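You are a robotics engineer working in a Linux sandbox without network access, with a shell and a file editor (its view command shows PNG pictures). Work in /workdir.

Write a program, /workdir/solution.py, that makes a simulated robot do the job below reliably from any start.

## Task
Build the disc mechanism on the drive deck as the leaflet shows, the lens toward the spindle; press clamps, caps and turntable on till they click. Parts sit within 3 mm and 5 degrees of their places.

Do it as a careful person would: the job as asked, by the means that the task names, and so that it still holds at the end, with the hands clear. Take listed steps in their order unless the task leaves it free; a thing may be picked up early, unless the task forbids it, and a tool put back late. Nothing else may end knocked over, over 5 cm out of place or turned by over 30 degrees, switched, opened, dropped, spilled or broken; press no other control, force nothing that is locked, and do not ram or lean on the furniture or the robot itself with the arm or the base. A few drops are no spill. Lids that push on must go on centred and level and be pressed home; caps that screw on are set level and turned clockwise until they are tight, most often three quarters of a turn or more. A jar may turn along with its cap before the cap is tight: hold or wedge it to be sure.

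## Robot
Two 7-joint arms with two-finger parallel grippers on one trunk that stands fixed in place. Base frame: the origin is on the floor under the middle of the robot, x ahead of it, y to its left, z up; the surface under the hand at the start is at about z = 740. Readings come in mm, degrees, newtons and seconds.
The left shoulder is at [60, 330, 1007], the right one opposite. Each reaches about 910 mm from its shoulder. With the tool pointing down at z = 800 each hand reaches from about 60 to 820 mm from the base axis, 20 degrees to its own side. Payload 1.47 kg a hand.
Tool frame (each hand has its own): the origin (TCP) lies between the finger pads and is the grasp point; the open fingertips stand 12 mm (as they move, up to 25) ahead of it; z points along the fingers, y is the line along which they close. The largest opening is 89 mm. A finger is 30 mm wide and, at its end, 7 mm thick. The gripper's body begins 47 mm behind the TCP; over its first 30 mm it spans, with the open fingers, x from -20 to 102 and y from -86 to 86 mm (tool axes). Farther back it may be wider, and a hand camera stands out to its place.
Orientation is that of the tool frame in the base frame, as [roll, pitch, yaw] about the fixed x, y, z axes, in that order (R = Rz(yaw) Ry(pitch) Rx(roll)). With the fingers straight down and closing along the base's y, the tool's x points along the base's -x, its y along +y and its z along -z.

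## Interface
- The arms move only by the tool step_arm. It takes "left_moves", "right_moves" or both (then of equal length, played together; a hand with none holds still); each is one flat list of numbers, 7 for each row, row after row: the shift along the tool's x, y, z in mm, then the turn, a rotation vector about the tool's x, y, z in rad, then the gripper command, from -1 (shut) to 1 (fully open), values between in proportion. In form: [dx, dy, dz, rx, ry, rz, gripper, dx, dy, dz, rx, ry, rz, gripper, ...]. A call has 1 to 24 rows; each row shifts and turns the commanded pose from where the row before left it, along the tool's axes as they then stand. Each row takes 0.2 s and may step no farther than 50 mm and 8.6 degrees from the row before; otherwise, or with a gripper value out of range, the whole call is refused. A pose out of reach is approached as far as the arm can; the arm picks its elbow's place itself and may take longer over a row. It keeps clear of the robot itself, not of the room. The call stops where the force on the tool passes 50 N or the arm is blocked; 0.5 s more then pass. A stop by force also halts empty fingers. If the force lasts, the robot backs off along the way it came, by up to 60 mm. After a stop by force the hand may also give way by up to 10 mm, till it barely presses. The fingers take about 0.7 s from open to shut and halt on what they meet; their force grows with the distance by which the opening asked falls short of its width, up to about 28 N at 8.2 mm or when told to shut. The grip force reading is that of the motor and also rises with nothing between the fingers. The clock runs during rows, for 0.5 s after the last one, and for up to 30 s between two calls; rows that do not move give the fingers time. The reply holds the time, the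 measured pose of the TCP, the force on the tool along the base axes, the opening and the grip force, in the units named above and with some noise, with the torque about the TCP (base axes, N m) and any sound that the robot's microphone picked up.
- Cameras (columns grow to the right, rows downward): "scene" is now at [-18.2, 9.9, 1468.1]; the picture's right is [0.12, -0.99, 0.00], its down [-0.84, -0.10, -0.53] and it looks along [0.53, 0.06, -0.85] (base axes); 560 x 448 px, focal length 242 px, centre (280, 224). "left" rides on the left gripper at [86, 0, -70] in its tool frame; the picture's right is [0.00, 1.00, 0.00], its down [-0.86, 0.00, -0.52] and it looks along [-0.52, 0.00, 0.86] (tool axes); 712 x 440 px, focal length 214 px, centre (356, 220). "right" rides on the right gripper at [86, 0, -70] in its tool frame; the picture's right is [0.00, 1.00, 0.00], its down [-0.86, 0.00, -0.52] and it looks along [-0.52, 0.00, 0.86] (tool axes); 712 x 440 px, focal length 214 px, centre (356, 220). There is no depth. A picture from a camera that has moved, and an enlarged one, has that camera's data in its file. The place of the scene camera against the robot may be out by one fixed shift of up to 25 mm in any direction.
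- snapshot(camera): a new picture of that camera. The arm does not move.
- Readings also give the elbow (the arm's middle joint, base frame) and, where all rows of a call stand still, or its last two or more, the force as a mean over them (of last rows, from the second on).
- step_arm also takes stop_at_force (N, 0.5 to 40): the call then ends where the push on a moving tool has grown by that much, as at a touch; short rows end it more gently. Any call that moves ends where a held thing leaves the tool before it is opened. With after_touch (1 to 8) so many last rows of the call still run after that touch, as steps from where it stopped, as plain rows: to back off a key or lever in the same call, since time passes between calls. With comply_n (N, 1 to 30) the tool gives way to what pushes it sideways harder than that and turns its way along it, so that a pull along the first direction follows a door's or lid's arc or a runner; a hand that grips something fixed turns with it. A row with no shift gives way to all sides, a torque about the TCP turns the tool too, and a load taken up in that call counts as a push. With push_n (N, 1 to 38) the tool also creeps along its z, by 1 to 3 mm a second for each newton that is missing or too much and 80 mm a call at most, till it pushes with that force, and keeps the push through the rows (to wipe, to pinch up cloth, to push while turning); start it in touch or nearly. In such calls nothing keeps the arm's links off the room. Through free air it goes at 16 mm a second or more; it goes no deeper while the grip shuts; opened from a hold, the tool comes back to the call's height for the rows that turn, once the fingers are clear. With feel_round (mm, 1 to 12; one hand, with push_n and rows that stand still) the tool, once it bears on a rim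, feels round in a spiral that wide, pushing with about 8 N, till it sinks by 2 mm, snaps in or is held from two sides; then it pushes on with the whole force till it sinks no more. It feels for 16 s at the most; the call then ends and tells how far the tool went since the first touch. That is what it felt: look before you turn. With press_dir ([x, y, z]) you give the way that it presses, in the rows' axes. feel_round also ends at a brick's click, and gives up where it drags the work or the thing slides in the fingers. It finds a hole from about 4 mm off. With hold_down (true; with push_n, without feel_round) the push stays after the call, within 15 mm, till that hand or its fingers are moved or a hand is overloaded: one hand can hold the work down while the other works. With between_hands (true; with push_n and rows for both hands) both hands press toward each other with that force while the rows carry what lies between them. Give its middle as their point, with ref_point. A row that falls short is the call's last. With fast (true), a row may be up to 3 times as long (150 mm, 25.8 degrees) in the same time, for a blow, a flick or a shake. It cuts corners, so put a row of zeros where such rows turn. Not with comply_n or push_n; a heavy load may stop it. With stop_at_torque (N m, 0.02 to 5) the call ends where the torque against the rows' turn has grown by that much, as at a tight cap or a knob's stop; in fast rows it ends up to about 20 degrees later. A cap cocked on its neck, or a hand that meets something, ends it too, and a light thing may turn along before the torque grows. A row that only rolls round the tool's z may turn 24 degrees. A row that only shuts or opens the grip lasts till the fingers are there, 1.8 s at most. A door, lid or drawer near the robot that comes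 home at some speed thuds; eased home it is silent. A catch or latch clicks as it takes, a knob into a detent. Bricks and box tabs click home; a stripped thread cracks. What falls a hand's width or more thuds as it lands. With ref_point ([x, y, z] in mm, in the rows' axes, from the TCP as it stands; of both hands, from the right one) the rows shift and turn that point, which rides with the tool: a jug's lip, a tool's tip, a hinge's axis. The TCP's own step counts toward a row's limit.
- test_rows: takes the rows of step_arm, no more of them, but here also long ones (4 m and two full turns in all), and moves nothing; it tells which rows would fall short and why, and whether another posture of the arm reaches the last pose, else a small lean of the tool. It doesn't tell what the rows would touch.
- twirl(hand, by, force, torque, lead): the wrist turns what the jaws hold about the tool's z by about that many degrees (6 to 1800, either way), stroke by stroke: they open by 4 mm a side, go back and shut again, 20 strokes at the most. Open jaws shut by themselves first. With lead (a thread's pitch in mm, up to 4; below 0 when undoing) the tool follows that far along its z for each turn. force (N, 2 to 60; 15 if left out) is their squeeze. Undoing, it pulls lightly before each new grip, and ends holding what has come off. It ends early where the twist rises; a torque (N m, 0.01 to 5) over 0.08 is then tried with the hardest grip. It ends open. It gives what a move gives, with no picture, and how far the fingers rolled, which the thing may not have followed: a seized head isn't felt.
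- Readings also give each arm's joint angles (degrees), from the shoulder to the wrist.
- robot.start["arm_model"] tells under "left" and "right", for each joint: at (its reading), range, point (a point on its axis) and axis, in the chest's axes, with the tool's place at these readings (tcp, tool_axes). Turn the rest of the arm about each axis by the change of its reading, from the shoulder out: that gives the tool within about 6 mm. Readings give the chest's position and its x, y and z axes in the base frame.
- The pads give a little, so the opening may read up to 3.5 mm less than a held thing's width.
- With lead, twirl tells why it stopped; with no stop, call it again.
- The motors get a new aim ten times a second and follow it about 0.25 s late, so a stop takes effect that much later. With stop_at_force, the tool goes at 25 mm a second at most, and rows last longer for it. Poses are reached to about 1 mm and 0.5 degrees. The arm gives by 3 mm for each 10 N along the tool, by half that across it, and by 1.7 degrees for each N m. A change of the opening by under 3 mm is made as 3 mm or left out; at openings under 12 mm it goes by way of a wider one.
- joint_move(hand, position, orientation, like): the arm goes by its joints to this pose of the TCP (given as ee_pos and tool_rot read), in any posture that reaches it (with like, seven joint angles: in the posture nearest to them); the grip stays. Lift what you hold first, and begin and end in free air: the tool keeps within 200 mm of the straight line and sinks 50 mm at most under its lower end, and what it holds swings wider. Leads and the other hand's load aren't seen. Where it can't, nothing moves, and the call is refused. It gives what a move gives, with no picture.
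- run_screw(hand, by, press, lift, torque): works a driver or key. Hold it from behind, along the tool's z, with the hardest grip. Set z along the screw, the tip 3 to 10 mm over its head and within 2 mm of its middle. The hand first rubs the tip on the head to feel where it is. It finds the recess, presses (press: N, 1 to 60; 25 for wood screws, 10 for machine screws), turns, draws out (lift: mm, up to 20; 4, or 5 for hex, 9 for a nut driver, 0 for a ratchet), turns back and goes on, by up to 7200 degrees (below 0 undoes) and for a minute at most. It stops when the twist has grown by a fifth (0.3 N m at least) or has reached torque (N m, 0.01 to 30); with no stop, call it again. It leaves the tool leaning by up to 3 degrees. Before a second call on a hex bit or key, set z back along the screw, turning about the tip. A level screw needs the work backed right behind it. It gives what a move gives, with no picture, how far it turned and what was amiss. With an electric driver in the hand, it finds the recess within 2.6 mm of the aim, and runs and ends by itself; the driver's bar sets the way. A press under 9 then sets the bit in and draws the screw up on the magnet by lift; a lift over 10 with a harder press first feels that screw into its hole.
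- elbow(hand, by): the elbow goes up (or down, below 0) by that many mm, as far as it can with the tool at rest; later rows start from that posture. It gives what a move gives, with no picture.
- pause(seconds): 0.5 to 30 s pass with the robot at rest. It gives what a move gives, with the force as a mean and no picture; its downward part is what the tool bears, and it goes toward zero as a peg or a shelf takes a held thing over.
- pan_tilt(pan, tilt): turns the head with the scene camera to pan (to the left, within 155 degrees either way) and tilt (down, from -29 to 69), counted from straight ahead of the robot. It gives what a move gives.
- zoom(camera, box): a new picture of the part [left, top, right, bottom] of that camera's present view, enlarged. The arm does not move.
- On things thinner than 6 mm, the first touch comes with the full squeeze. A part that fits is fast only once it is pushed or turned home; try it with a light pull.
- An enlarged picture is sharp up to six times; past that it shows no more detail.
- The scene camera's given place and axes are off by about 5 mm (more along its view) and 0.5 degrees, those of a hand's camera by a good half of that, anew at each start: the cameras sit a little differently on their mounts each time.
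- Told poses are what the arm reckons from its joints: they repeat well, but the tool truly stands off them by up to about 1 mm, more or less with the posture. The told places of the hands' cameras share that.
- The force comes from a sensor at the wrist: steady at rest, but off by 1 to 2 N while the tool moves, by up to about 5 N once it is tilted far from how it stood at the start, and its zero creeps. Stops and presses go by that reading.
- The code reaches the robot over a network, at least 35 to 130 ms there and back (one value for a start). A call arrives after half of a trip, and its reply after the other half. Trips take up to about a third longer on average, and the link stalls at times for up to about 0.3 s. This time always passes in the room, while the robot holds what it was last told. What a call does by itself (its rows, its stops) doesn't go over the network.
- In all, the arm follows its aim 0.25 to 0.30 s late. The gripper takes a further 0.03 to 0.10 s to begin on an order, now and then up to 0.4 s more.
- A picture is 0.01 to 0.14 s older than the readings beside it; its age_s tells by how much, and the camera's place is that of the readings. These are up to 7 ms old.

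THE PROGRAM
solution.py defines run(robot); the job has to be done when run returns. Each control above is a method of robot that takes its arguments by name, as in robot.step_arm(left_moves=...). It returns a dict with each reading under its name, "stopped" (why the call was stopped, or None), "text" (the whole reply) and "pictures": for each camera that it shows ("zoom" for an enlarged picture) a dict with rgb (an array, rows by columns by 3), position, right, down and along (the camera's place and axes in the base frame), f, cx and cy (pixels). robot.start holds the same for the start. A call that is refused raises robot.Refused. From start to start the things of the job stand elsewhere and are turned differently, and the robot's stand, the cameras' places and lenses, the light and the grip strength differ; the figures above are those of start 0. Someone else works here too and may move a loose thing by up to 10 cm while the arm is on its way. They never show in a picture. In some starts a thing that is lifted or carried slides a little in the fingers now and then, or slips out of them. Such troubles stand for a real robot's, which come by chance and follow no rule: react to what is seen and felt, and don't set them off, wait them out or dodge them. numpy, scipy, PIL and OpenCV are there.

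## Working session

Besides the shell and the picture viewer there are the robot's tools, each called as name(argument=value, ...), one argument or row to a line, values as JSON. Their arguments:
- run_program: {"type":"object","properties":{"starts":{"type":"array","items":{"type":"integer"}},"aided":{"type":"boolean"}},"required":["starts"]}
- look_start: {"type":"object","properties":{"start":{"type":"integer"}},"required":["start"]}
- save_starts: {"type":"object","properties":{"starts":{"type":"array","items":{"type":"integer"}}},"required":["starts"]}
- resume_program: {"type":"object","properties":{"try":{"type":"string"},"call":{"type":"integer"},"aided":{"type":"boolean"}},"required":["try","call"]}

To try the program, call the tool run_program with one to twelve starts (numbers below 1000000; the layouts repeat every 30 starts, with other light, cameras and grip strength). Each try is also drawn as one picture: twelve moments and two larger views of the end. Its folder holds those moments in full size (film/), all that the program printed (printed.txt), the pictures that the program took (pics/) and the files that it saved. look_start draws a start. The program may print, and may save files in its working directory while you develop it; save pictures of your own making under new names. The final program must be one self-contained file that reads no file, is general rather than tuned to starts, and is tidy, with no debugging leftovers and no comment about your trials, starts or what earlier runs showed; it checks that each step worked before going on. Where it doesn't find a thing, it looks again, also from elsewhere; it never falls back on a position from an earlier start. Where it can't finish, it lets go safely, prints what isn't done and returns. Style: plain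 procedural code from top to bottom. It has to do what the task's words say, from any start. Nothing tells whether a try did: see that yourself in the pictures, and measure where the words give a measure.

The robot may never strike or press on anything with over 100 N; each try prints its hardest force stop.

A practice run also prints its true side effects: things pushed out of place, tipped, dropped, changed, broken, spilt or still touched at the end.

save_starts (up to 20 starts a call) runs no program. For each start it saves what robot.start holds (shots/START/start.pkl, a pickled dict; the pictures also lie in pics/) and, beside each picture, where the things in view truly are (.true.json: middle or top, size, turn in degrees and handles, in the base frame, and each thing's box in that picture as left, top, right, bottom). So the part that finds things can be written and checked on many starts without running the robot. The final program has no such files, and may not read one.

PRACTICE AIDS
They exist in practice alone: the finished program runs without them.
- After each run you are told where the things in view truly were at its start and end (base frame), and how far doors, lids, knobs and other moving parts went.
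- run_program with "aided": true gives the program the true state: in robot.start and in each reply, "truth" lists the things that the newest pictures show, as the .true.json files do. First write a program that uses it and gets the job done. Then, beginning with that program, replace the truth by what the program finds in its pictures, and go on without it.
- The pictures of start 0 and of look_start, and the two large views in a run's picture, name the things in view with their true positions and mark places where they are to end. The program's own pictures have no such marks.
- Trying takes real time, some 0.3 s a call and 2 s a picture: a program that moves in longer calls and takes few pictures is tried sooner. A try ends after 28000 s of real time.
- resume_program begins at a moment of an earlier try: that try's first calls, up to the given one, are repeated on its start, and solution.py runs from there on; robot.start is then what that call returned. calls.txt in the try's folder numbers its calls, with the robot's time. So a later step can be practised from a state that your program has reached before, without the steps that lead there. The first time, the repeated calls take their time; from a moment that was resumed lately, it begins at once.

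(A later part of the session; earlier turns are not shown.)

```bash
cd /workdir && cat src/a_head.py src/b_shape.py src/c_models.py src/h_plan.py
```

```text
"""Build the disc mechanism on the drive deck, in the order of the leaflet.

Every thing is known by a model of boxes and cones, whose edges are fitted to the pictures of the
hand cameras. Each part is found, taken, looked at in the fingers, set in by feel and checked.
Lengths are in mm and angles in degrees; a pose is a 4 x 4 matrix, in the base frame unless told.
"""
from functools import lru_cache
from itertools import product
from types import SimpleNamespace

import cv2
import numpy as np
from scipy import ndimage
from scipy.optimize import least_squares
from scipy.spatial.transform import Rotation

X, Y, Z = np.eye(3)
TABLE_Z, MAT_Z = 740.0, 748.0

cell = SimpleNamespace()  # what is known of the robot and the things; filled in by run


# ---------------------------------------------------------------- poses

def unit(v):
    return v / np.maximum(np.linalg.norm(v, axis=-1, keepdims=True), 1e-9)


def pose(position=(0, 0, 0), axes=np.eye(3)):
    result = np.eye(4)
    result[:3, :3], result[:3, 3] = axes, position
    return result


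def shift(x=0.0, y=0.0, z=0.0):
    return pose((x, y, z))


def turn(axis, degrees):
    return pose(axes=Rotation.from_rotvec(unit(np.asarray(axis, float)) * np.radians(degrees)).as_matrix())


def inverse(frame):
    return pose(-frame[:3, :3].T @ frame[:3, 3], frame[:3, :3].T)


def place(frame, points):
    return np.asarray(points, float) @ frame[:3, :3].T + frame[:3, 3]


def angle(a, b):
    return np.degrees(np.arccos(np.clip(unit(a) @ unit(b), -1, 1)))


def heading(frame):
    return np.degrees(np.arctan2(frame[1, 0], frame[0, 0]))


def rotation_vector(axes):
    return cv2.Rodrigues(np.ascontiguousarray(axes))[0].ravel()


def nudged(frame, step):
    """The pose shifted by step[:3] and turned about its own origin by step[3:] (rad)."""
    return pose(frame[:3, 3] + step[:3], cv2.Rodrigues(np.array(step[3:], float))[0] @ frame[:3, :3])


def offset(frame, reference):
    """The step that takes the reference to the pose."""
    return np.r_[frame[:3, 3] - reference[:3, 3], rotation_vector(frame[:3, :3] @ reference[:3, :3].T)]


def aligning(a, b):
    """The smallest turn that takes direction a to direction b."""
    axis = np.cross(a, b)
    if np.linalg.norm(axis) < 1e-9:
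        axis = np.cross(a, X if abs(a[0]) < 0.9 else Y)
    return turn(axis, angle(a, b))


# ---------------------------------------------------------------- shapes

PAINTS = {  # ranges of log(red / green), log(green / blue) and log brightness, all against the mat's grey
    'black': ((-0.3, 0.12), (-0.35, 0.15), (-4, -0.6)), 'white': ((-0.03, 0.04), (-0.05, 0.05), (0.08, 1)),
    'blue': ((-0.8, -0.2), (-0.8, -0.25), (-1, 1)), 'green': ((-0.9, -0.25), (0.12, 0.55), (-1.3, 1)),
    'red': ((0.55, 1.6), (-0.06, 0.2), (-0.9, 1)), 'orange': ((0.32, 0.7), (0.26, 1.3), (-0.7, 1)),
    'gold': ((0.08, 0.34), (0.45, 1.5), (-0.9, 1)), 'cream': ((0.02, 0.1), (0.11, 0.25), (-0.1, 1)),
    'steel': ((-0.05, 0.1), (-0.07, 0.14), (-0.7, 1))}


def box(x0, x1, y0, y1, z0, z1, paint=None):
    return [SimpleNamespace(round=False, low=np.minimum([x0, y0, z0], [x1, y1, z1]).astype(float),
                            high=np.maximum([x0, y0, z0], [x1, y1, z1]).astype(float), paint=paint)]


def lathe(profile, paint=None, at=(0, 0)):
    """Cones about an upright axis, from a rising list of (radius, height)."""
    return [SimpleNamespace(round=True, at=np.array(at, float), r0=r0, z0=z0, r1=r1, z1=z1, paint=paint,
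                            low=np.r_[np.subtract(at, max(r0, r1)), z0], high=np.r_[np.add(at, max(r0, r1)), z1])
            for (r0, z0), (r1, z1) in zip(profile, profile[1:]) if z1 > z0]


def circle(centre, radius, spacing):
    """Points and tangents round a level circle."""
    count = max(8, int(2 * np.pi * radius / spacing))
    a = (np.arange(count) + 0.5) * 2 * np.pi / count
    ring = np.c_[np.cos(a), np.sin(a), np.zeros(count)]
    return np.c_[centre + radius * ring, np.cross(Z, ring)]


def line(a, b, spacing):
    """Points and tangents along a straight edge."""
    count = int(round(np.linalg.norm(b - a) / spacing))
    along = (np.arange(count)[:, None] + 0.5) / max(count, 1)
    return np.c_[a + along * (b - a), np.tile(unit(b - a), (count, 1))]


def edge_list(solids, marks, spacing):
    """The solids' sharp edges, and the level circles (x, y, z, radius) marked on them."""
    edges, circles = [], set(marks)
    for s in solids:
        if s.round:
            circles |= {(*s.at, s.z0, s.r0), (*s.at, s.z1, s.r1)}
            continue
        for axis in range(3):
            for corner in ((0, 0), (0, 1), (1, 0), (1, 1)):
                a = np.where(np.insert(corner, axis, 0), s.high, s.low)
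                b = np.where(np.insert(corner, axis, 1), s.high, s.low)
                edges.append(line(a, b, spacing))
    return edges + [circle(np.array(c[:3]), c[3], spacing) for c in sorted(circles)]


def shape(solids, marks=(), spacing=1.5):
    """A model: its solids, and points on its edges."""
    boxes, cones = [s for s in solids if not s.round], [s for s in solids if s.round]
    edges = np.vstack(edge_list(solids, marks, spacing))
    low, high = edges[:, :3].min(0), edges[:, :3].max(0)
    middle = (low + high) / 2
    hoops = [circle(np.array([*s.at, z]), s.r0, 3) for s in cones for z in np.arange(s.z0 + 3, s.z1 - 1, 3)]
    return SimpleNamespace(
        solids=solids, spacing=spacing, edges=edges, points=np.vstack([edges, *hoops])[:, :3],
        low=low, high=high, middle=middle, radius=np.linalg.norm(edges[:, :3] - middle, axis=1).max(),
        bounds=np.array([[s.low, s.high] for s in boxes + cones]),
        boxes=np.array([[s.low, s.high] for s in boxes]).reshape(-1, 2, 3),
        cones=np.array([[*s.at, s.r0, s.z0, s.r1, s.z1] for s in cones]).reshape(-1, 6),
        paints=np.array([list(PAINTS).index(s.paint) if s.paint else -1 for s in boxes + cones]))


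def cast(model, eye, rays, inset=0.06):
    """How far along each ray from the eye each solid is met, in ray lengths; inf for a miss."""
    rays = np.where(np.abs(rays) < 1e-9, 1e-9, rays)[:, None, :]
    a = (model.boxes[:, 0] + inset - eye) / rays
    b = (model.boxes[:, 1] - inset - eye) / rays
    enter, leave = np.minimum(a, b).max(2), np.maximum(a, b).min(2)
    cones = model.cones
    to_axis, flat = cones[:, :2] - eye[:2], rays[:, 0, :2]
    square = (flat ** 2).sum(1)[:, None]
    nearest = flat @ to_axis.T / square
    radius = np.minimum(cones[:, 2], cones[:, 4]) - inset
    spread = nearest ** 2 - ((to_axis ** 2).sum(1) - radius ** 2) / square
    half = np.where(spread > 0, np.sqrt(np.abs(spread)), -1e6)
    a = (cones[:, 3] + inset - eye[2]) / rays[..., 2]
    b = (cones[:, 5] - inset - eye[2]) / rays[..., 2]
    enter = np.hstack([enter, np.maximum(nearest - half, np.minimum(a, b))])
    leave = np.hstack([leave, np.minimum(nearest + half, np.maximum(a, b))])
    return np.where((enter < leave) & (leave > 0), enter, np.inf)


def outline(model, eye):
    """Points and tangents on the sides of the model's cones where the eye sees them end."""
    found = [np.zeros((0, 6))]
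    for x, y, r0, z0, r1, z1 in model.cones:
        cosine = (r0 + (r1 - r0) / (z1 - z0) * (eye[2] - z0)) / max(np.hypot(eye[0] - x, eye[1] - y), 1e-6)
        if abs(cosine) < 1 and z1 - z0 > model.spacing:
            for a in np.arctan2(eye[1] - y, eye[0] - x) + np.arccos(cosine) * np.array([-1, 1]):
                found.append(line(np.array([x + r0 * np.cos(a), y + r0 * np.sin(a), z0]),
                                  np.array([x + r1 * np.cos(a), y + r1 * np.sin(a), z1]), model.spacing))
    return np.vstack(found)


def visible_edges(model, eye):
    edges = np.vstack([model.edges, outline(model, eye)])
    return edges[cast(model, eye, edges[:, :3] - eye).min(1) > 1]


# ---------------------------------------------------------------- the things of the job

PINS = {'cream gear': (-72.0, 6.8, 58), 'orange gear': (-68.5, -37.7, 52),
        'white gear': (62.0, 38.0, 58), 'blue gear': (-38.0, 30.8, 52)}
SPINDLE_RING, MOTOR_RINGS = (2.0, -10.0), ((-88.0, -45.0), (86.8, 38.0))
SADDLES_X, RAILS_Y = (30.0, 98.0), (10.0, -30.0)
RAIL_WIDTH, RAIL_LENGTH = 4, 75
RAIL_ENDS = np.outer((-37, 37), Z)  # where its bright side ends


def deck_shape():
    solids = box(-111.7, 111.7, -71.7, 71.7, 0, 8) + box(-105.6, 105.6, -65.7, 65.7, 17.5, 19.9)
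    marks = []
    for at in ((98, -58), (0, -58), (0, 58), (-98, 58)):
        solids += lathe([(2.7, 20), (2.7, 20.7)], at=at)
    for x, y, top in PINS.values():
        solids += lathe([(4, 20), (4, 35.1), (2, 35.1), (2, top - 3.8), (0.8, top)], at=(x, y))
    for at in (SPINDLE_RING, *MOTOR_RINGS):
        solids += lathe([(14.8, 20), (14.8, 25.9)], at=at)
        marks.append((*at, 25.9, 13.5))
    for x, outward in zip(SADDLES_X, (-1, 1)):
        solids += box(x - 3.9, x + 3.9, -35.9, 15.9, 20, 29.7) + box(x - 3.9, x + 3.9, -22.9, 2.9, 29.7, 34)
        for y in (0, -20):
            solids += lathe([(1.8, 34), (1.8, 39.4), (0.7, 42)], at=(x, y))
        for y in RAILS_Y:
            solids += box(x - 4, x + 4, y + 3.6, y + 5.5, 29.7, 33.9) + box(x - 4, x + 4, y - 3.6, y - 5.5, 29.7, 33.9)
            solids += box(x + 5.2 * outward, x + 7 * outward, y - 5.6, y + 5.6, 29.7, 33.9)
    return shape(solids, marks, 2.0)


def sides(x, y, z, width):
    """The ends of a level rectangle's sides, each with the width of the line that it makes in a picture."""
    corners = [(x, y, z), (-x, y, z), (-x, -y, z), (x, -y, z)]
    return [(corners[index - 1], corner, width) for index, corner in enumerate(corners)]


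def gear_shape(radius, paint):
    solids = lathe([(radius - 0.8, 0), (radius - 0.8, 4), (6.45, 4), (6.45, 14.8)], paint)
    return shape(solids, [(0, 0, 14.8, 2.15), (0, 0, 4, radius + 0.7), (0, 0, 4.85, radius - 3.45)], 1.2)


MOTOR_BODY = [(11, 0), (12, 0.9), (12, 12.9), (11, 14)]
SHAPES = {
    'gear motor': shape(lathe(MOTOR_BODY, 'gold') + lathe([(5, 15.5), (5, 22)], 'steel'), (), 1.2),
    'spindle motor': shape(lathe(MOTOR_BODY, 'steel') + lathe([(3.4, 14), (3.4, 15.3)], 'gold')
                           + lathe([(1.5, 15.3), (1.5, 22.4), (0.6, 25)], 'steel'), (), 1.2),
    'rail': shape(lathe([(2, -37.5), (2, 37.5)]), (), 1.2),
    'clamp': shape(box(-4.5, 4.5, -25, 25, 0, 4, 'green') + box(-4.45, 4.45, -6, 6, 4, 13.6, 'green'),
                   [(0, y, z, 2.3) for y in (-10, 10) for z in (0, 4)], 1.2),
    'pickup': shape(box(-13.6, 13.6, -14.9, 14.9, 0, 18, 'steel') + box(-10, 10, -25.8, 25.8, 8.2, 11.9, 'steel')
                    + box(-10, 10, 23, 25.3, 4, 8.2, 'steel') + box(-10, 10, -23, -25.3, 4, 8.2, 'steel')
                    + box(4, 13, -11, 11, 18, 18.7, 'orange')
                    + lathe([(5.45, 18), (5.45, 18.5)], 'black', (-5, 0))
                    + lathe([(3.4, 18.5), (3.4, 19.3)], 'blue', (-5, 0)), (), 1.5),
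    'cream gear': gear_shape(28, 'cream'),
    'orange gear': gear_shape(16, 'orange'),
    'white gear': gear_shape(20, 'white'),
    'blue gear': gear_shape(13, 'blue'),
    'cap': shape(lathe([(6.5, 0), (6.5, 10.8), (5.5, 11.95)], 'red'), [(0, 0, 8.2, 6.5), (0, 0, 0, 2.2)], 0.9),
    'turntable': shape(lathe([(14, 0), (14, 2.35), (7, 2.35), (7, 10.2)], 'black')
                       + lathe([(7.2, 10.2), (7.2, 11.8), (5.5, 13.85)], 'gold'), (), 1.2),
}
MARK = {'gear motor': 'gold', 'clamp': 'green', 'pickup': 'orange', 'cream gear': 'cream', 'orange gear': 'orange',
        'blue gear': 'blue', 'cap': 'red', 'turntable': 'black'}
LEAST_SCORE = {'cap': 3, 'clamp': 3.5, 'blue gear': 5, 'cream gear': 3.4, 'turntable': 5, 'orange gear': 5.5,
               'gear motor': 4.5, 'pickup': 4.5, 'white gear': 4, 'spindle motor': 3.3, 'rail': 2.8}  # plainest first
UPRIGHT, UPSIDE_DOWN, ALL_ROUND = (np.eye(4), [0]), (turn(X, 180), [0]), range(0, 360, 15)
ON_SIDE = (turn(Y, 90), ALL_ROUND)
LIES = {kind: [UPRIGHT] for kind in SHAPES} | {  # attitudes, each with the yaws that differ
    'rail': [(turn(Y, 90), range(0, 180, 3))], 'clamp': [(turn(Y, 90), range(0, 360, 8))],
    'pickup': [(np.eye(4), range(0, 360, 8))], 'cap': [UPRIGHT, UPSIDE_DOWN]}
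RARELY_LIES = {
    'gear motor': [ON_SIDE, (turn(Y, 128), ALL_ROUND), UPSIDE_DOWN],
    'spindle motor': [ON_SIDE, (turn(Y, 134), ALL_ROUND)],
    'rail': [(turn(Y, 90 - slope), range(0, 360, 3)) for slope in (7, 12)],
    'clamp': [(turn(Y, degrees), range(0, 180, 8)) for degrees in (0, 180)],
    'pickup': [(turn(*tilt), range(0, 360, 10)) for tilt in ((X, 90), (X, 270), (Y, 90), (Y, 176), (Y, 270))],
    'cream gear': [UPSIDE_DOWN, (turn(Y, 154), ALL_ROUND), ON_SIDE],
    'white gear': [UPSIDE_DOWN, (turn(Y, 143), ALL_ROUND), ON_SIDE],
    'orange gear': [UPSIDE_DOWN, (turn(Y, 134), ALL_ROUND)], 'blue gear': [UPSIDE_DOWN, (turn(Y, 124), ALL_ROUND)],
    'cap': [ON_SIDE], 'turntable': [UPSIDE_DOWN, (turn(Y, 123), ALL_ROUND)]}
HOLDS = {  # upright grips, the best first: the width, the fingertips' height over the part's origin, and the yaws
    'gear motor': [(24, 7.5, ALL_ROUND), (24, 10, ALL_ROUND)],
    'spindle motor': [(24, 7.5, ALL_ROUND), (24, 10, ALL_ROUND)],
    'rail': [(RAIL_WIDTH, -5, (0, 180)), (RAIL_WIDTH, -3.2, (0, 180)), (RAIL_LENGTH, -1.7, (90, 270)),
             (RAIL_WIDTH, -1.5, (0, 180))],
    'clamp': [(9, 5.5, (90, 270)), (9, 9.5, (90, 270))],
    'pickup': [(30, 13, (0, 180)), (28, 9.5, (90, 270))],
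    'cap': [(13, 2.5, ALL_ROUND), (13, 8.6, ALL_ROUND)],
    'turntable': [(14, 4, ALL_ROUND), (14, 8.8, ALL_ROUND)],
} | {gear: [(13, 6, ALL_ROUND), (13, 9.5, ALL_ROUND)] for gear in PINS}
STEPS = (  # the leaflet's order: the kind, its seat on the deck, and how far over its seat it first meets the deck
    [('gear motor', shift(*ring, 20), 6) for ring in MOTOR_RINGS] + [('spindle motor', shift(*SPINDLE_RING, 20), 6)]
    + [('rail', shift(64, y, 32.3) @ turn(Y, 90), 4) for y in RAILS_Y]
    + [('clamp', shift(x, -10, 34), 8) for x in SADDLES_X] + [('pickup', shift(64, -10, 26), 8)]
    + [(gear, shift(x, y, 35.4), top - 35.4) for gear, (x, y, top) in PINS.items()]
    + [('cap', shift(*PINS[gear][:2], 51), 7) for gear in ('cream gear', 'white gear')]
    + [('turntable', shift(*SPINDLE_RING, 36), 9)])
CLICKS = ('clamp', 'cap', 'turntable')
DECK = deck_shape()
DECK_TOP = shape(box(-105.6, 105.6, -65.7, 65.7, 0, 20), (), 50)  # counts as ground, which fingertips may touch
DECK_BODY = shape(box(-112, 112, -72, 72, 0, 8) + box(-106, 106, -66, 66, 8, 17) + DECK.solids[2:], (), 50)
DECK_BLOCK = shape(box(-113, 113, -73, 73, 0, 21), (), 50)
BARE_SPOT = shift(-36, -30, 20.7)  # where fingertips have room to stand on the empty deck
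DECK_LEVELS = (20, 26, 32, 39, 45, 51, 58)  # heights at which a stray part may lie on the deck
MAT = shape(box(-160, 160, -380, 380, -40, 0), (), 8)
MAT_TOP = shape(box(-160, 160, -380, 380, -0.2, 0), (), 8)
MAT_BLOCK = shape(box(-161, 161, -381, 381, -40, 0), (), 50)
TABLE_EDGE = ((-203, -700, -8), (-203, 700, -8), 12)
MAT_BORDERS = sides(160, 380, 0, 5) + sides(160, 380, -8, 5) + [TABLE_EDGE]
DECK_BORDERS = sides(105.6, 65.7, 19, 4) + sides(111, 71, 4, 3)
DECK_FOOT = sides(114.3, 74.3, 2, RAIL_WIDTH)
STANDS = shape([s for x in (30.5, 71.5) for y in (-182, -238) for s in box(x - 7, x + 7, y - 3, y + 3, 0, 13)])
LEAFLET = shape(box(0, 3, -210, 210, 0, 297), (), 8)
LEAFLET_BLOCK = shape(box(0, 130, -215, 215, 0, 297), (), 50)  # with the props behind it
LEAFLET_LEAN = 30
SURROUNDINGS = shape(  # in the mat's frame: the rack on the left, the wall, and the cloth and bench on the right
    box(-830, 90, 620, 1000, 578, 624) + box(-830, 90, 620, 1000, -748, 330) + box(40, 90, 620, 670, 330, 1050)
    + box(-830, -780, 620, 670, 330, 1050) + box(520, 700, -1000, 1000, -748, 1050)
    + box(70, 300, -680, -475, -8, 45) + box(25, 70, -680, -540, -8, 45) + box(-200, 500, -1300, -680, -8, 230), (), 40)


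def tip_ahead(gap):
    """How far the fingertips stand ahead of the TCP at this opening."""
    return 24.75 - 53 + np.sqrt(53 ** 2 - ((gap - 19) / 2) ** 2)


def finger_solids(gap):
    tip, solids = tip_ahead(gap), []
    for side in (-1, 1):
        inner = side * gap / 2
        solids += box(-15, 15, inner, inner + side * 7, tip - 40, tip)
        solids += box(-8, 8, inner + side * 7, inner + side * 12.5, tip - 40, tip - 7)
        solids += box(-14, 14, inner + side * 3, inner + side * 24, -50, tip - 36)
        solids += box(-7, 7, inner + side * 24, side * (0.35 * gap + 55), -75, tip - 52)
    return solids


HAND_BODY = (box(-27, 27, -53, 53, -100, -46) + box(-38, 38, -56, 53, -250, -100) + box(-58, -27, -17, 17, -123, -79))
HAND_CAMERA = box(74, 100, -16, 16, -100, -63) + box(100, 111, -16, 16, -95, -72) + box(30, 80, -7, 7, -128, -88)


# ---------------------------------------------------------------- choosing grips

def finger_room(tool, gaps, but):
    """The room that the fingers have at these openings, at the pose and on the way in to it."""
    points = np.vstack([finger_points(gap) for gap in gaps])
    points = place(tool, np.vstack([points, *[finger_points(max(gaps))[::2] - back * Z for back in (14, 30)]]))
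    return room_for(points, things(but), 6), over_ground(points)


def strain(hand, tool, but):
    """How awkward the pose is for the arm; inf where it has no room or cannot reach."""
    if not within_reach(hand, tool, but) or not within_reach(hand, raised(tool @ shift(z=-25), 30), but):
        return np.inf
    joints = posture(hand, tool)
    return abs(joints[6]) / 150 + abs(joints[4]) / 40 + max(0, 55 - joints[3]) / 8


def over_origin(height, width, aside, pitch):
    """The tool over the origin, moved aside and pitched about its lower corner, which is at this height."""
    corner = -15 * np.sign(pitch)
    return shift(aside, 0, height) @ DOWN @ shift(x=corner) @ turn(Y, pitch) @ shift(-corner, 0, -tip_ahead(width))


def upright_grips(kind):
    """The grips from above, each with the tool's pose in the part's frame; pitched ones reach nearer and farther."""
    upright, step = (turn(Y, -90), 3) if kind == 'rail' else (np.eye(4), 5)
    grips = []
    for rank, (width, height, yaws) in enumerate(HOLDS[kind]):
        ways = [(aside, 0) for aside in (np.arange(2.5, 44, 2.5) if width == RAIL_WIDTH else (4, 7.5, 11.5))]
        if rank == 0 and kind != 'rail':
            ways += [(8, -10), (10, -20)]
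        ways = [(0, 0)] + [(side * aside, side * pitch) for aside, pitch in ways for side in (-1, 1)]
        grips += [SimpleNamespace(tool=upright @ turn(Z, degrees) @ over_origin(height, width, aside, pitch),
                                  width=width, cost=abs(aside) / 3 + abs(pitch) / 5 + step * rank)
                  for degrees in yaws for aside, pitch in ways]
    return grips


def crossings(kind, frame):
    """Where fingers can close across a part that lies anyhow: the direction, the width and the point of the part."""
    if kind == 'rail':
        found = [(frame[:3, 2], RAIL_LENGTH, 0 * Z)]
    elif kind == 'clamp':
        found = [(frame[:3, 1], 50, 2 * Z), (frame[:3, 1], 12, 9 * Z), (frame[:3, 2], 14, 7 * Z),
                 (frame[:3, 0], 9, 5 * Z), (frame[:3, 2], 4.2, (0, 20, 2)), (frame[:3, 2], 4.2, (0, -20, 2))]
    elif kind == 'pickup':
        found = [(frame[:3, 0], 28, 9 * Z), (frame[:3, 1], 52, 10 * Z)]
    else:
        widest, hold = max(SHAPES[kind].cones, key=lambda cone: cone[2] + cone[4]), HOLDS[kind][0]
        places = [(2 * widest[2], (widest[3] + widest[5]) / 2 * Z)]
        if hold[0] < 2 * widest[2]:
            places.append((hold[0], (hold[1] + 5) * Z))
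        on_end = abs(frame[2, 2]) > 0.99
        across = frame[:3, 0] if on_end else unit(np.cross(frame[:3, 2], Z))
        found = [(turn(frame[:3, 2], degrees)[:3, :3] @ across, *spot)
                 for degrees in (range(0, 180, 30) if on_end else (0, -20, 20)) for spot in places]
        if kind in ('cap', 'gear motor'):
            found.append((frame[:3, 2], round(SHAPES[kind].high[2]), SHAPES[kind].middle[2] * Z))
    return [(side * across, width, point) for across, width, point in found for side in (-1, 1) if abs(across[2]) < 0.5]


def deepest(tool, width, obstacles, margin):
    """How far, up to 7 mm, the fingers can go on from this pose and stay this much over the ground."""
    fingers, depth = np.vstack([finger_points(width)[::3], finger_points(width + 5)]), 7
    while depth > 0:
        points = place(tool @ shift(z=depth), fingers)
        lack = -over_ground(points - margin * Z)
        lack = lack if lack > 0 else 1 - room_for(place(tool @ shift(z=depth), finger_points(width + 5)), obstacles, 2)
        if lack <= 0:
            break
        depth -= max(lack, 0.3)
    return depth


def righting_grips(part, frame):
    """Grips across a part that leans or lies on its side or head, such that tilting the tool stands it up."""
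    kind, grips = part.kind, []
    obstacles = [(SHAPES[kind], frame)] + things(part)
    for across, width, point in crossings(kind, frame):
        forward = unit(np.cross(across, -Z))
        above = pose(place(frame, point), np.column_stack([forward, across, np.cross(forward, across)]))
        for pitch, aside in [(0, 13.8), (0, -13.8), (15, 11.5), *product((0, -15, -30), (11.5, 8, 0, -8, -11.5))]:
            tool = above @ turn(Y, pitch) @ shift(aside, 0, -tip_ahead(width))
            depth = deepest(tool, width, obstacles, 0.3 if kind == 'rail' else 1.2)
            if depth > (1 if kind == 'rail' else 2):
                grip = SimpleNamespace(tool=inverse(frame) @ tool @ shift(z=depth), width=width)
                grip.cost = (setting_down(kind, inverse(grip.tool), width)[0] + 4 / depth
                             + (abs(aside) / 8 if kind != 'clamp' else 20 / width) + 4 * (abs(aside) > 12))
                grips.append(grip)
    return grips


def setting_down(kind, held, width):
    """How to set down a part that is held in this pose, as nearly upright as the hand can tilt without dropping it.

    Gives the cost of the tilt and drop that are left, and the tool's pose over a spot at the origin.
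    """
    points, found = place(held, SHAPES[kind].points), []
    for pitch in range(-30, 61, 5):
        tool = DOWN @ turn(Y, pitch)
        up = tool[2, :3]
        lowest_finger, lowest_part = (finger_points(width) @ up).min(), (points @ up).min()
        tilt = abs(angle(held[:3, 2], up) - 90 * (kind == 'rail'))
        found.append((tilt / 5 + 1.5 * max(0, lowest_part - lowest_finger) + abs(pitch) / 200,
                      shift(*-middle_of(kind, tool @ held)[:2], -min(lowest_finger, lowest_part)) @ tool))
    return min(found, key=lambda entry: entry[0])


def seat_poses(kind, seat):
    """All the poses in which the part is home, in the deck's frame."""
    yaws = {'pickup': [0], 'rail': [0, 180], 'clamp': [0, 180]}.get(kind, ALL_ROUND)
    return [pose(seat[:3, 3]) @ turn(Z, degrees) @ pose(axes=seat[:3, :3]) for degrees in yaws]


def release_pose(home, width):
    """Where the part is let go: fingers on a rail's ends have to stay over the stops of its grooves."""
    return raised(home, 4.2 if width == RAIL_LENGTH else 0)


def release_gap(width):
    return max(width + 5, LEAST_GAP)


def drop_gap(width):
    return min(width + 12, FULL_GAP)


def best_seating(hand, part, seat, grip):
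    """The cost of setting the part in with this grip, and the part's pose on the deck for that."""
    found = []
    for home in seat_poses(part.kind, seat):
        key = (hand, *(home @ grip.tool)[:3].round(2).ravel())
        if key not in cell.seatings:
            tool = cell.deck @ release_pose(home, grip.width) @ grip.tool
            room = finger_room(tool, (grip.width, release_gap(grip.width)), part)[0]
            ease = room + 5 * (grip.width == RAIL_LENGTH)
            cell.seatings[key] = 6 / ease + strain(hand, tool, part) if room > 0.4 else np.inf
        found.append((cell.seatings[key], home))
    return min(found, key=lambda entry: entry[0])


def best_taking(hand, part, tool, width):
    """The cost of taking the part with the tool in this pose, and the opening to come down with."""
    found = []
    for spare in (12, 8, 5):
        opening = min(max(width + spare, LEAST_GAP), FULL_GAP)
        room, height = finger_room(tool, (width, opening), part)
        if room > 0.8 and height > {RAIL_WIDTH: -0.9, RAIL_LENGTH: -0.2}.get(width, 0.3):
            found.append((8 / room + (16 / spare if width > 4 else spare / 4), opening))
    if not found:
        return np.inf, None
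    return min(found)[0] + strain(hand, tool, part), min(found)[1]


def past_trouble(part, hand, tool):
    """The cost that earlier failures lay on this hand, and on grips that are turned or as deep as this one."""
    return sum(1.5 + 3 * (angle(tool[:3, 1], failed[:3, 1]) < 25) + 1.2 * (abs(tool[2, 3] - failed[2, 3]) < 1.2)
               for by, failed in part.failed if by == hand)


def choose_grip(part, frame, seat):
    """The best way to take the part from this pose: straight to its seat, or else to set it down better first."""
    upright = [grip for grip in upright_grips(part.kind) if (frame @ grip.tool)[2, 2] < -0.75]
    best = SimpleNamespace(cost=np.inf)
    for direct in (True, False) if seat is not None else (False,):
        detour = 0 if direct else 12
        grips = upright + ([] if direct or best.cost < detour else righting_grips(part, frame))
        for grip, hand in product(sorted(grips, key=lambda grip: grip.cost), HANDS):
            tool = frame @ grip.tool
            cost = detour + grip.cost + cell.arms[hand].parked + past_trouble(part, hand, tool)
            if cost + 3.5 > best.cost or np.linalg.norm(from_shoulder(hand, tool[:3, 3])[:2]) > 820:
                continue
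            seating, home = best_seating(hand, part, seat, grip) if direct else (1, None)
            if cost + seating + 2.5 >= best.cost:
                continue
            taking, opening = best_taking(hand, part, tool, grip.width)
            if cost + seating + taking < best.cost:
                best = SimpleNamespace(cost=cost + seating + taking, hand=hand, tool=grip.tool, width=grip.width,
                                       opening=opening, home=home)
    return best if best.cost < np.inf else None


def free_spots(hand, part, held, width, reach):
    """Tool poses, with their strain, that set the part down on the mat within this reach of the other arm's shoulder.

    Spots that are near, have room and lie far from the table's edge come first.
    """
    over_spot, tried = setting_down(part.kind, held, width)[1], []
    grid = np.mgrid[-130:131:10, -350:351:10, 0:1].reshape(3, -1).T
    grid = grid[np.linalg.norm(from_shoulder(other(hand), place(cell.mat, grid))[:, :2], axis=1) < reach]
    spots, risk = place(cell.mat, grid), 3 * np.maximum(-50 - grid[:, 0], 0)
    room = np.min([distances(model, place(inverse(frame), spots + 5 * Z)) for model, frame in things(part)], axis=0)
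    for index in np.argsort(np.linalg.norm(spots - part.frame[:3, 3], axis=1) - 10 * np.minimum(room, 60) + risk):
        spot = spots[index]
        if room[index] > SHAPES[part.kind].radius + 6 and all(np.linalg.norm(spot - before) > 35 for before in tried):
            tried.append(spot)
            tools = [pose(spot) @ turn(Z, degrees) @ over_spot for degrees in ALL_ROUND]
            rated = [(strain(hand, tool, part), tool) for tool in tools
                     if finger_room(tool, (width, drop_gap(width)), part)[0] > 4]
            rated = sorted((entry for entry in rated if entry[0] < np.inf), key=lambda entry: entry[0])
            while rated:
                yield rated[0]
                rated = [entry for entry in rated if angle(entry[1][:3, 1], rated[0][1][:3, 1]) > 80]


def rated_spots(hand, part, held, width, seat, reach):
    """A few free spots, each with its cost, the tool's pose and whether the part goes straight home from there."""
    found, onward = [], {}
    for cost, tool in free_spots(hand, part, held, width, reach):
        frame = landed(part.kind, tool @ held)
        key = tuple(frame[:3, 0 if part.kind in ('clamp', 'pickup') else 2:].round(1).ravel())
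        if key in onward:  # the grip found for another spot may not do here
            cost += 2
        else:
            onward[key] = choose_grip(part, frame, seat)
        if onward[key]:
            found.append((cost + onward[key].cost, tool, onward[key].home is not None))
        if len(found) > 2 and min(entry[0] for entry in found) < 12 + len(onward):
            break
    return found


def best_spots(hand, part, held, width, seat):
    """Poses of the tool that set the part down such that either hand takes it well again, the best first."""
    found = rated_spots(hand, part, held, width, seat, np.inf)
    if seat is not None and not any(entry[2] for entry in found):
        found += [(cost + 3, tool) for cost, tool, _ in rated_spots(hand, part, held, width, seat, EASY_REACH)]
    return [entry[1] for entry in sorted(found, key=lambda entry: entry[0])]


def landed(kind, frame):
    """Where a part that is let go in this pose should come to lie."""
    axis = frame[:3, 2]
    resting = aligning(axis, axis * (Z if abs(axis[2]) > 0.7 else 1 - Z)) @ frame
    return set_on(SHAPES[kind], unrolled(kind, resting), middle_of(kind, frame), MAT_Z)
```

```bash
cd /workdir && cat src/i_handle.py src/z_run.py
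```

```text
# ---------------------------------------------------------------- handling the parts

SLIDES = [(0, 0, 0), (0, 4, 0), (0, 8, 0), (0, -4, 0), (4, 0, 0), (-4, 0, 0), (8, 0, 0), (-8, 0, 0),
          (0, 0, 12), (0, 0, -12), (0, 0, 25), (0, 0, -25)]  # how a part may have moved in the fingers: x, z and pitch


def still_held(hand):
    arm = cell.arms[hand]
    return max(arm.width - 4.5, 0.7) < finger_gap(hand) < arm.width + 3


def feel_round(hand):
    """Push straight down, feeling round for the seat, and ease off again."""
    arm = cell.arms[hand]
    play(hand, [arm.aim] * 5, push_n=12, press_dir=(-arm.aim[2, :3]).tolist(), feel_round=4)
    reached = tool_pose(hand)
    arm.aim = raised(reached, -GIVE * tool_force(hand)[2])
    move(hand, reached)


def press(hand, most):
    """Press straight down, harder and harder up to this force or till it clicks, and ease off again."""
    arm, start = cell.arms[hand], tool_pose(hand)
    for _ in range(14):
        force = tool_force(hand)
        if cell.clicked or force[2] > most - 1 or np.linalg.norm(offset(tool_pose(hand), start)[:3]) > 5:
            break
        play(hand, [pose(GIVE * np.r_[force[:2] / 2, -min(7, most - force[2])]) @ arm.aim] * 2)
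        note('pressing', offset(tool_pose(hand), start), tool_force(hand))
    note('pressed', most, tool_pose(hand)[2, 3], tool_force(hand), cell.clicked)
    move(hand, tool_pose(hand))


def let_go(hand, gap, back):
    """Open the fingers and draw them away along this direction."""
    arm = cell.arms[hand]
    set_opening(hand, gap)
    arm.holds = None
    move(hand, pose(32 * back) @ arm.aim, 10)
    arm.aim = tool_pose(hand)


def bear_on_ground(hand, width, unloaded):
    """Set the open fingertips on the ground, to get as much as can be of a low part between them."""
    arm = cell.arms[hand]
    move(hand, arm.aim @ shift(z=max(0, tip_ahead(width) - tip_ahead(arm.opening))))
    for _ in range(8):
        if tool_force(hand)[2] - unloaded < (5 if width == RAIL_WIDTH else 1):
            move(hand, arm.aim @ shift(z=0.8))
    note('bearing', tool_force(hand)[2] - unloaded, offset(arm.aim, tool_pose(hand)))


def take(part, plan):
    """Come down on the part, grip it and lift it. Tells whether it is in the fingers."""
    hand, arm, model = plan.hand, cell.arms[plan.hand], SHAPES[part.kind]
    set_opening(hand, plan.opening)
    if not travel(hand, part.frame @ plan.tool @ shift(z=-30)):
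        note('no way to the part')
        return False
    hold_still()
    view = look(hand, middle_of(part.kind, part.frame), model.radius + 8)
    frame, support = fit([view], model, part.frame, FROM_NEAR, (part.frame, firmness((1.5, 1.5, 0.05), 0.3)))
    note('last look', support, offset(frame, part.frame))
    keep('last', [view], kind=part.kind, frame=frame)
    if support < 0.3 - 0.04 * len(part.failed):
        return False
    part.frame = pose(frame[:3, 3], part.frame[:3, :3])
    goal = part.frame @ plan.tool
    settle(hand, goal @ shift(z=-20))
    unloaded = tool_force(hand)[2]
    creep(hand, arm.aim @ shift(z=20), 4)
    note('down', offset(tool_pose(hand), goal), tool_force(hand))
    if place(inverse(tool_pose(hand)), goal[:3, 3])[2] > 1.8:
        move(hand, arm.aim @ shift(z=-30))
        return False
    if over_ground(place(goal, finger_points(plan.width)) - Z) < 0:
        bear_on_ground(hand, plan.width, unloaded)
    set_opening(hand, max(plan.width - 1, LEAST_GAP))  # meets the part gently
    set_opening(hand, 0)
    arm.grip = pose(place(inverse(tool_pose(hand)), goal[:3, 3]) * [1, 0, 1]) @ inverse(plan.tool)
    arm.holds, arm.width, arm.taken_at = part, plan.width, goal
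    note('gripped', finger_gap(hand), cell.reading[hand + '_finger_force'], tool_force(hand) - unloaded * Z, offset(tool_pose(hand), goal))
    part.lifted |= still_held(hand)
    if not still_held(hand) and part.failed:
        write_off(part)
    elif still_held(hand) and move(hand, raised(arm.aim, 26), 7) and still_held(hand):
        return True
    let_go(hand, plan.opening, -goal[:3, 2])
    return False


def set_down(hand, part, tools):
    """Set the held part down from one of these tool poses, or else where it was taken. Tells whether one worked."""
    arm = cell.arms[hand]
    for tool in tools[:4] + [arm.taken_at]:
        note('set down', tool, posture(hand, tool))
        if travel(hand, raised(tool, 15)):
            move(hand, raised(tool, -3), 3, stop_at_force=3)
            note('touch', offset(tool_pose(hand), tool), tool_force(hand))
        if not still_held(hand) or np.linalg.norm(offset(tool_pose(hand), tool)[:3]) < 8:
            break
    else:
        move(hand, raised(arm.aim, TABLE_Z - arm.aim[2, 3]), 5, stop_at_force=3)
    move(hand, raised(arm.aim, 0.7))
    part.frame = landed(part.kind, tool_pose(hand) @ arm.grip)
    let_go(hand, drop_gap(arm.width), Z)
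    return tool is not arm.taken_at


def sight_rail(hand, part):
    """Measure how far a pinched rail stands out toward the camera; its grooves centre it sideways."""
    arm = cell.arms[hand]
    near = int(arm.grip[0, 2] > 0)
    if place(arm.grip, RAIL_ENDS[near])[0] > 26:
        off, plain = rail_ends(look(hand, part.frame[:3, 3], 55), part.frame)
        note('rail end', off[near], plain[near])
        if plain[near] > 0.4 and abs(off[near, 2]) < 9:
            arm.grip, part.frame = arm.grip @ shift(z=off[near, 2]), part.frame @ shift(z=off[near, 2])


def sight_in_hand(hand, part):
    """Measure how the part sits in the fingers, where it may have slid. Tells whether it was made out."""
    arm, model, tool = cell.arms[hand], SHAPES[part.kind], tool_pose(hand)
    part.frame = tool @ arm.grip
    if part.kind == 'rail':  # too thin and shiny for a fit of its edges
        sight_rail(hand, part)
        return True
    view = look(hand, middle_of(part.kind, part.frame), model.radius + 12)
    pad = shift(z=tip_ahead(arm.width) - 4)
    found = []
    for x, z, pitch in SLIDES:
        guess = tool @ shift(x, 0, z) @ pad @ turn(Y, pitch) @ inverse(pad) @ arm.grip
        frame, support = fit([view], model, guess, known=(guess, firmness((2, 0.5, 0.5), (0.1, 2, 0.1), tool[:3, :3])))
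        found.append((frame, support - 0.08 * bool(found)))
    frame, support = max(found, key=lambda entry: entry[1])
    note('in hand', [found[0][1], support], offset(inverse(tool) @ frame, arm.grip))
    keep('held', [view], kind=part.kind, frame=frame)
    if support > 0.2:
        arm.grip, part.frame = inverse(tool) @ frame, frame
    return support > 0.2


def sight_deck(hand, point):
    """Look at the deck, closest round the point, and follow its drift. Gives the views and its pose there, or None."""
    middle = place(cell.deck, 20 * Z)
    views = [look(hand, point, 55), look(hand, middle, 125)]
    deck, support = deck_in_views(views, cell.deck)
    if support < 0.55:
        guesses = [cell.deck @ turn(Z, degrees) for degrees in range(-5, 6)]
        rough = best_slide([charted(views[1], middle, 190, 0.8)], DECK, guesses, 20)[1]
        deck, support = max((deck, support), deck_in_views(views, rough), key=lambda entry: entry[1])
    note('deck', support, offset(deck, cell.deck))
    keep('deck', views, deck=deck)
    cell.deck_seen = support > 0.45
    if cell.deck_seen:
        put_deck(deck)
    return views, deck if cell.deck_seen else None


def line_up(hand, part, home, entry):
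    """Bring the held part just over its place on the deck. Gives the tool's pose with the part home, or None."""
    arm = cell.arms[hand]
    hold_still()
    if not still_held(hand) or not sight_in_hand(hand, part):
        return None
    deck = sight_deck(hand, place(cell.deck, home[:3, 3]))[1]
    if deck is None:
        return None
    held = release_pose(home, arm.width) @ inverse(arm.grip)
    if angle(held[:3, 2], -Z) > 28 or finger_room(cell.deck @ held, (arm.width,), part)[0] < -0.7:
        return None
    return deck @ held if settle(hand, raised(deck @ held, entry + 2.5)) else None


def lower(hand, goal, entry):
    """Lower the held part onto its seat, feeling round where it stands on a rim. Tells whether it is down."""
    arm, kind = cell.arms[hand], cell.arms[hand].holds.kind

    def height():
        return tool_pose(hand)[2, 3] - goal[2, 3]

    creep(hand, raised(arm.aim, -height() - 2), min(entry + 2, 7))
    note('lowered', offset(tool_pose(hand), goal), tool_force(hand))
    if height() > (2.6 if kind in CLICKS else 1.5) and still_held(hand) and kind != 'rail':
        feel_round(hand)
        note('felt', offset(tool_pose(hand), goal))
    return height() < (2 if kind == 'rail' else 3) and np.linalg.norm(offset(tool_pose(hand), goal)[:2]) < 4.5


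def sits(hand, part, home):
    """Look whether the part sits in its place on the deck, and not on top of it."""
    hold_still()
    views, deck = sight_deck(hand, place(cell.deck, home[:3, 3]))
    if deck is None:
        return False
    if part.kind == 'rail':
        return rail_lies(views[0], deck @ home)
    guesses = [raised(deck @ home, height) for height in (0, 3, 6)]
    found = [fit(views, SHAPES[part.kind], guess, FROM_NEAR, (guess, firmness(0.5, 1))) for guess in guesses]
    frame, support = found[0]
    error = offset(frame, deck @ home)
    note('sits', [entry[1] for entry in found], error)
    keep('placed', views[:1], kind=part.kind, frame=frame)
    higher = any(share > support + 0.05 and np.linalg.norm(offset(rival, frame)[:3]) > 2 for rival, share in found)
    in_place = np.linalg.norm(error[:3]) < 2.3 and np.linalg.norm(error[3:]) < np.radians(3)
    right_way_round = part.kind != 'pickup' or likeness(views, part.kind, frame) > 0.25
    return support > 0.35 and in_place and right_way_round and not higher


def press_on_top(hand, part):
    """Press the part home with the tips of the shut fingers, harder and harder till it clicks."""
    top = place(part.frame, SHAPES[part.kind].high * Z)
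    tools = [pose(top) @ turn(Z, heading(cell.arms[hand].aim) + 180 + degrees) @ over_origin(0, 0, aside, pitch)
             for aside, pitch in ((0, 0), (-14, 12)) for degrees in sorted(range(-150, 181, 30), key=abs)]
    for hand, tool in product((hand, other(hand)), tools):
        free = strain(hand, tool, part) < np.inf and finger_room(tool, (0,), part)[0] > 1
        if free and travel(hand, raised(tool, 10)):
            set_opening(hand, 0)
            settle(hand, raised(tool, 8))
            move(hand, raised(cell.arms[hand].aim, -10), 3, stop_at_force=5)
            press(hand, 44)
            let_go(hand, 0, Z)
            return


def set_in(hand, part, home, entry):
    """Carry the held part to its place, lower it, press it if it clicks, and let go. Tells whether it sits."""
    arm = cell.arms[hand]
    if not travel(hand, raised(cell.deck @ release_pose(home, arm.width), entry + 10) @ inverse(arm.grip)):
        note('no way to the seat')
        return False
    for _ in range(3):
        goal = line_up(hand, part, home, entry)
        if goal is None:
            return False
        if lower(hand, goal, entry) or cell.clicked:
            break
        move(hand, raised(arm.aim, goal[2, 3] + entry + 10 - arm.aim[2, 3]), 5)
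    else:
        return False
    if part.kind in CLICKS and still_held(hand) and not cell.clicked:
        press(hand, 18)
    in_place = still_held(hand)
    let_go(hand, release_gap(arm.width), Z)
    part.frame = cell.deck @ home
    if part.kind not in CLICKS:
        return sits(hand, part, home)
    if in_place and not cell.clicked:
        press_on_top(hand, part)
    return cell.clicked


def carry(part, plan, seat, entry):
    """Take the part by this plan, to its seat or to a better place. Tells whether it sits."""
    hand, arm, tried = plan.hand, cell.arms[plan.hand], (plan.hand, part.frame @ plan.tool)
    note('plan', hand, plan.cost, plan.opening, plan.home is not None, part.frame @ plan.tool)
    spots = best_spots(hand, part, inverse(plan.tool), plan.width, seat) if plan.home is None else None
    if spots == [] or not take(part, plan):
        part.failed.append(tried)
        return False
    if plan.home is not None:
        if set_in(hand, part, plan.home, entry):
            part.seat = plan.home
            return True
        part.failed.append(tried)
    if arm.holds and still_held(hand):
        if not set_down(hand, part, spots or best_spots(hand, part, arm.grip, arm.width, seat)) and spots:
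            part.failed.append(tried)
    elif arm.holds:
        note('LOST', tool_pose(hand))
        print(f'The {part.kind} slipped out of the fingers; looking for it.')
        part.frame, arm.holds = landed(part.kind, tool_pose(hand) @ arm.grip), None
    if on_deck(middle_of(part.kind, part.frame) + 25 * Z) and not on_deck(middle_of(part.kind, part.frame)):
        part.frame = raised(part.frame, 25)
    return False


def found_home(part, seat):
    """The pose in which the part, as just seen, sits in the seat, after a press if it needs one; else None."""
    hand, local = min(HANDS, key=lambda hand: cell.arms[hand].parked), inverse(cell.deck) @ part.frame
    loose, axes = 3 if part.kind in CLICKS else 1, (1, 2) if part.kind in ('clamp', 'pickup') else (2,)

    def miss(home):
        turned = max(angle(local[:3, axis], home[:3, axis]) for axis in axes)
        away = offset(local, home)
        return max(np.linalg.norm(away[:2]) / 2, away[2] / (1.4 * loose), turned / (3 * loose))

    home = min(seat_poses(part.kind, seat), key=miss)
    if part.kind not in CLICKS:
        return home if miss(home) < 1 or miss(home) < 2 and sits(hand, part, home) else None
    if miss(home) < 1 and not cell.clicked:
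        press_on_top(hand, part)
    return home if miss(home) < 1 and cell.clicked else None


def loose_neighbours(part):
    """The loose parts close to this one, the nearest first."""
    def apart(neighbour):
        return room_for(place(part.frame, SHAPES[part.kind].points), [(SHAPES[neighbour.kind], neighbour.frame)], 60)

    loose = [each for each in cell.parts if each is not part and each.seat is None and each.frame is not None]
    return sorted((each for each in loose if apart(each) < 45), key=apart)


def overhangs(neighbour, part):
    """Whether lifting the part would tip the neighbour over."""
    lifts = [inverse(neighbour.frame) @ raised(part.frame, height) for height in range(24)]
    apart = np.array([distances(SHAPES[neighbour.kind], place(lift, SHAPES[part.kind].points)) for lift in lifts])
    return ((apart[0] > 0) & (apart.min(0) < -1.2)).any()


def move_aside(hand, part):
    """Set a part that is in the way down on a free place."""
    plan = choose_grip(part, part.frame, None) if examine(hand, part, cell.arms[hand].aim) else None
    if plan:
        carry(part, plan, None, 0)


def next_part(kind):
    """The loose part of this kind to go for: one that lies on the deck, or else one that has given little trouble."""
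    def rank(part):
        return (1, 0) if part.frame is None else (-int(on_deck(middle_of(kind, part.frame))), len(part.failed) // 4)
    return min((part for part in cell.parts if part.kind == kind and part.seat is None), key=rank)


def assemble(kind, seat, entry):
    """Find a part of this kind and put it in its seat, trying anew after a mishap. Tells whether it sits."""
    cell.clicked, cell.seatings, clearings = False, {}, 0
    for attempt in range(24):
        if not cell.deck_seen and not get_bearings():
            return False
        part = next_part(kind)
        if part.frame is None:
            search_for(HANDS[0], part)
        if part.frame is None:
            return False
        position, plan = middle_of(kind, part.frame), choose_grip(part, part.frame, seat)
        hand, facing = (plan.hand, part.frame @ plan.tool) if plan else (HANDS[int(position[1] < 0)], DOWN)
        if attempt % 4 == 3:
            identify(views_round(hand, position), True)
        if part.frame is not None and not examine(hand, part, facing):
            write_off(part)
        if part.frame is None:
            part.missed_at = position if part.missed_at is None else part.missed_at
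            search_for(hand, part)
            continue
        part.missed_at = None
        if np.linalg.norm(middle_of(kind, part.frame) - position) > 20:  # seen only at the pictures' edge
            continue
        part.seat = found_home(part, seat)
        if part.seat is not None:
            return True
        plan = choose_grip(part, part.frame, seat)
        in_the_way = [each for each in loose_neighbours(part) if not plan or clearings < 3 and overhangs(each, part)]
        note('no plan' if not plan else 'planned', [each.kind for each in in_the_way])
        if in_the_way:
            move_aside(hand, in_the_way[clearings // 2 % len(in_the_way)])
            clearings += 1
        elif plan and carry(part, plan, seat, entry):
            return True
    return False


# ---------------------------------------------------------------- the job

def begin(robot):
    cell.robot, cell.reading, cell.clicked = robot, robot.start, False
    cell.mat, cell.deck, cell.leaflet, cell.deck_seen = None, None, None, False
    cell.arms, cell.seatings = {}, {}
    cell.blanks, cell.leads = {kind: [] for kind in SHAPES}, {kind: [] for kind in SHAPES}
    cell.parts = [SimpleNamespace(kind=kind, frame=None, seat=None, lifted=False, missed_at=None, faint=0, failed=[])
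                  for kind, _, _ in STEPS]
    chest = pose(robot.start['chest position'], np.array(robot.start['chest axes']).T)
    for hand in HANDS:
        model = robot.start['arm_model'][hand]
        cell.arms[hand] = SimpleNamespace(
            chest=chest, joints=np.radians(model['at']), points=np.array(model['point']),
            axes=unit(np.array(model['axis'])), tool=pose(model['tcp'], np.array(model['tool_axes']).T),
            opening=FULL_GAP, parked=False, holds=None, grip=None, width=0, taken_at=None,
            sag=0.0, mount=np.eye(4), sightings=[], white=np.ones(3))
        cell.arms[hand].aim = tool_pose(hand)


def both_views():
    hold_still()
    return [hand_view(hand, cell.robot.snapshot(camera=hand)['pictures'][hand]) for hand in HANDS]


def get_bearings():
    """Find mat, leaflet and deck, looking again from further out till each hand has made out the deck."""
    views = both_views()
    scene = make_view(cell.robot.snapshot(camera='scene')['pictures']['scene'])
    if cell.mat is None:
        find_mat(views, scene)
    for outward in (0, 12, -12):
        for hand in HANDS[::-1]:
            rise_clear(hand)
            gain_room(hand)
            swing_clear(hand, READY + outward * np.array([0, 1, 0, -1, 0, 0, 1]))
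            cell.arms[hand].parked = False
        views += both_views()
        keep('overview', views)
        if find_mat(views, scene):
            find_leaflet(views)
            find_deck(views)
            cell.deck_seen = any([study_deck(hand) for hand in HANDS])
        if cell.deck_seen:
            break
    return cell.deck_seen


def feel_height(hand):
    """Touch the deck's bare top lightly, to learn how far the tool truly stands under its told height."""
    arm, standing = cell.arms[hand], over_origin(0, LEAST_GAP, 0, 0)
    tool = min((cell.deck @ BARE_SPOT @ turn(Z, degrees) @ standing for degrees in (0, 30, 180, 210)),
               key=lambda tool: strain(hand, tool, None))
    set_opening(hand, LEAST_GAP)
    if not within_reach(hand, tool) or not travel(hand, raised(tool, 10)):
        return
    unloaded = tool_force(hand)[2]
    for _ in range(12):
        move(hand, raised(arm.aim, -1.6))
        if tool_force(hand)[2] - unloaded > 4:
            arm.sag = tool_pose(hand)[2, 3] - tool[2, 3]
            arm.chest, arm.aim = raised(arm.chest, -arm.sag), raised(arm.aim, -arm.sag)
            note('sag', hand, arm.sag, tool_force(hand)[2] - unloaded)
            break
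    move(hand, raised(arm.aim, 70))


def survey():
    """Look the table over with both hands, to place mat and leaflet exactly and to find the parts."""
    views = []
    for hand in HANDS[::-1]:
        feel_height(hand)
        views += [hiding(view, [(DECK_BLOCK, cell.deck)]) for view in sweep(hand)]
    cell.mat = fit(views, MAT_TOP, cell.mat, (6, 4, 3, 2, 1.5, 1, 0.7), lying_flat(cell.mat))[0]
    fit_leaflet(views, cell.leaflet)
    if views:
        identify(views, False)


def build(steps):
    """Do the steps in their order. Gives those that are left undone."""
    for index, (kind, seat, entry) in enumerate(steps):
        keep('step', [])
        try:
            done = assemble(kind, seat, entry)
        except cell.robot.Refused as refusal:
            print('A call was refused:', refusal)
            done = False
        note('STEP', kind, done)
        if not done:
            return steps[index:]
    return []


def still_sits(part):
    """Look, from several sides if need be, whether the part is still in its seat."""
    for hand in sorted(HANDS, key=lambda hand: cell.arms[hand].parked):
        for tool in viewpoints(hand, part.frame[:3, 3], 160, 40)[::3]:
            if travel(hand, tool) and sits(hand, part, part.seat):
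                return True
    return False


def check_pickup():
    """The pickup lies loose on its rails: put it back if later steps have shifted it. Gives what is left undone."""
    pickup = next(part for part in cell.parts if part.kind == 'pickup')
    if still_sits(pickup):
        return []
    pickup.seat = None
    return build([step for step in STEPS if step[0] == 'pickup'])


def run(robot):
    begin(robot)
    undone = STEPS
    if get_bearings():
        survey()
        undone = build(STEPS) or check_pickup()
    for hand in HANDS:
        if cell.arms[hand].holds:
            set_down(hand, cell.arms[hand].holds, [])
        park(hand)
    print('Not fitted: ' + ', '.join(kind for kind, _, _ in undone) if undone else 'The mechanism is built.')
```

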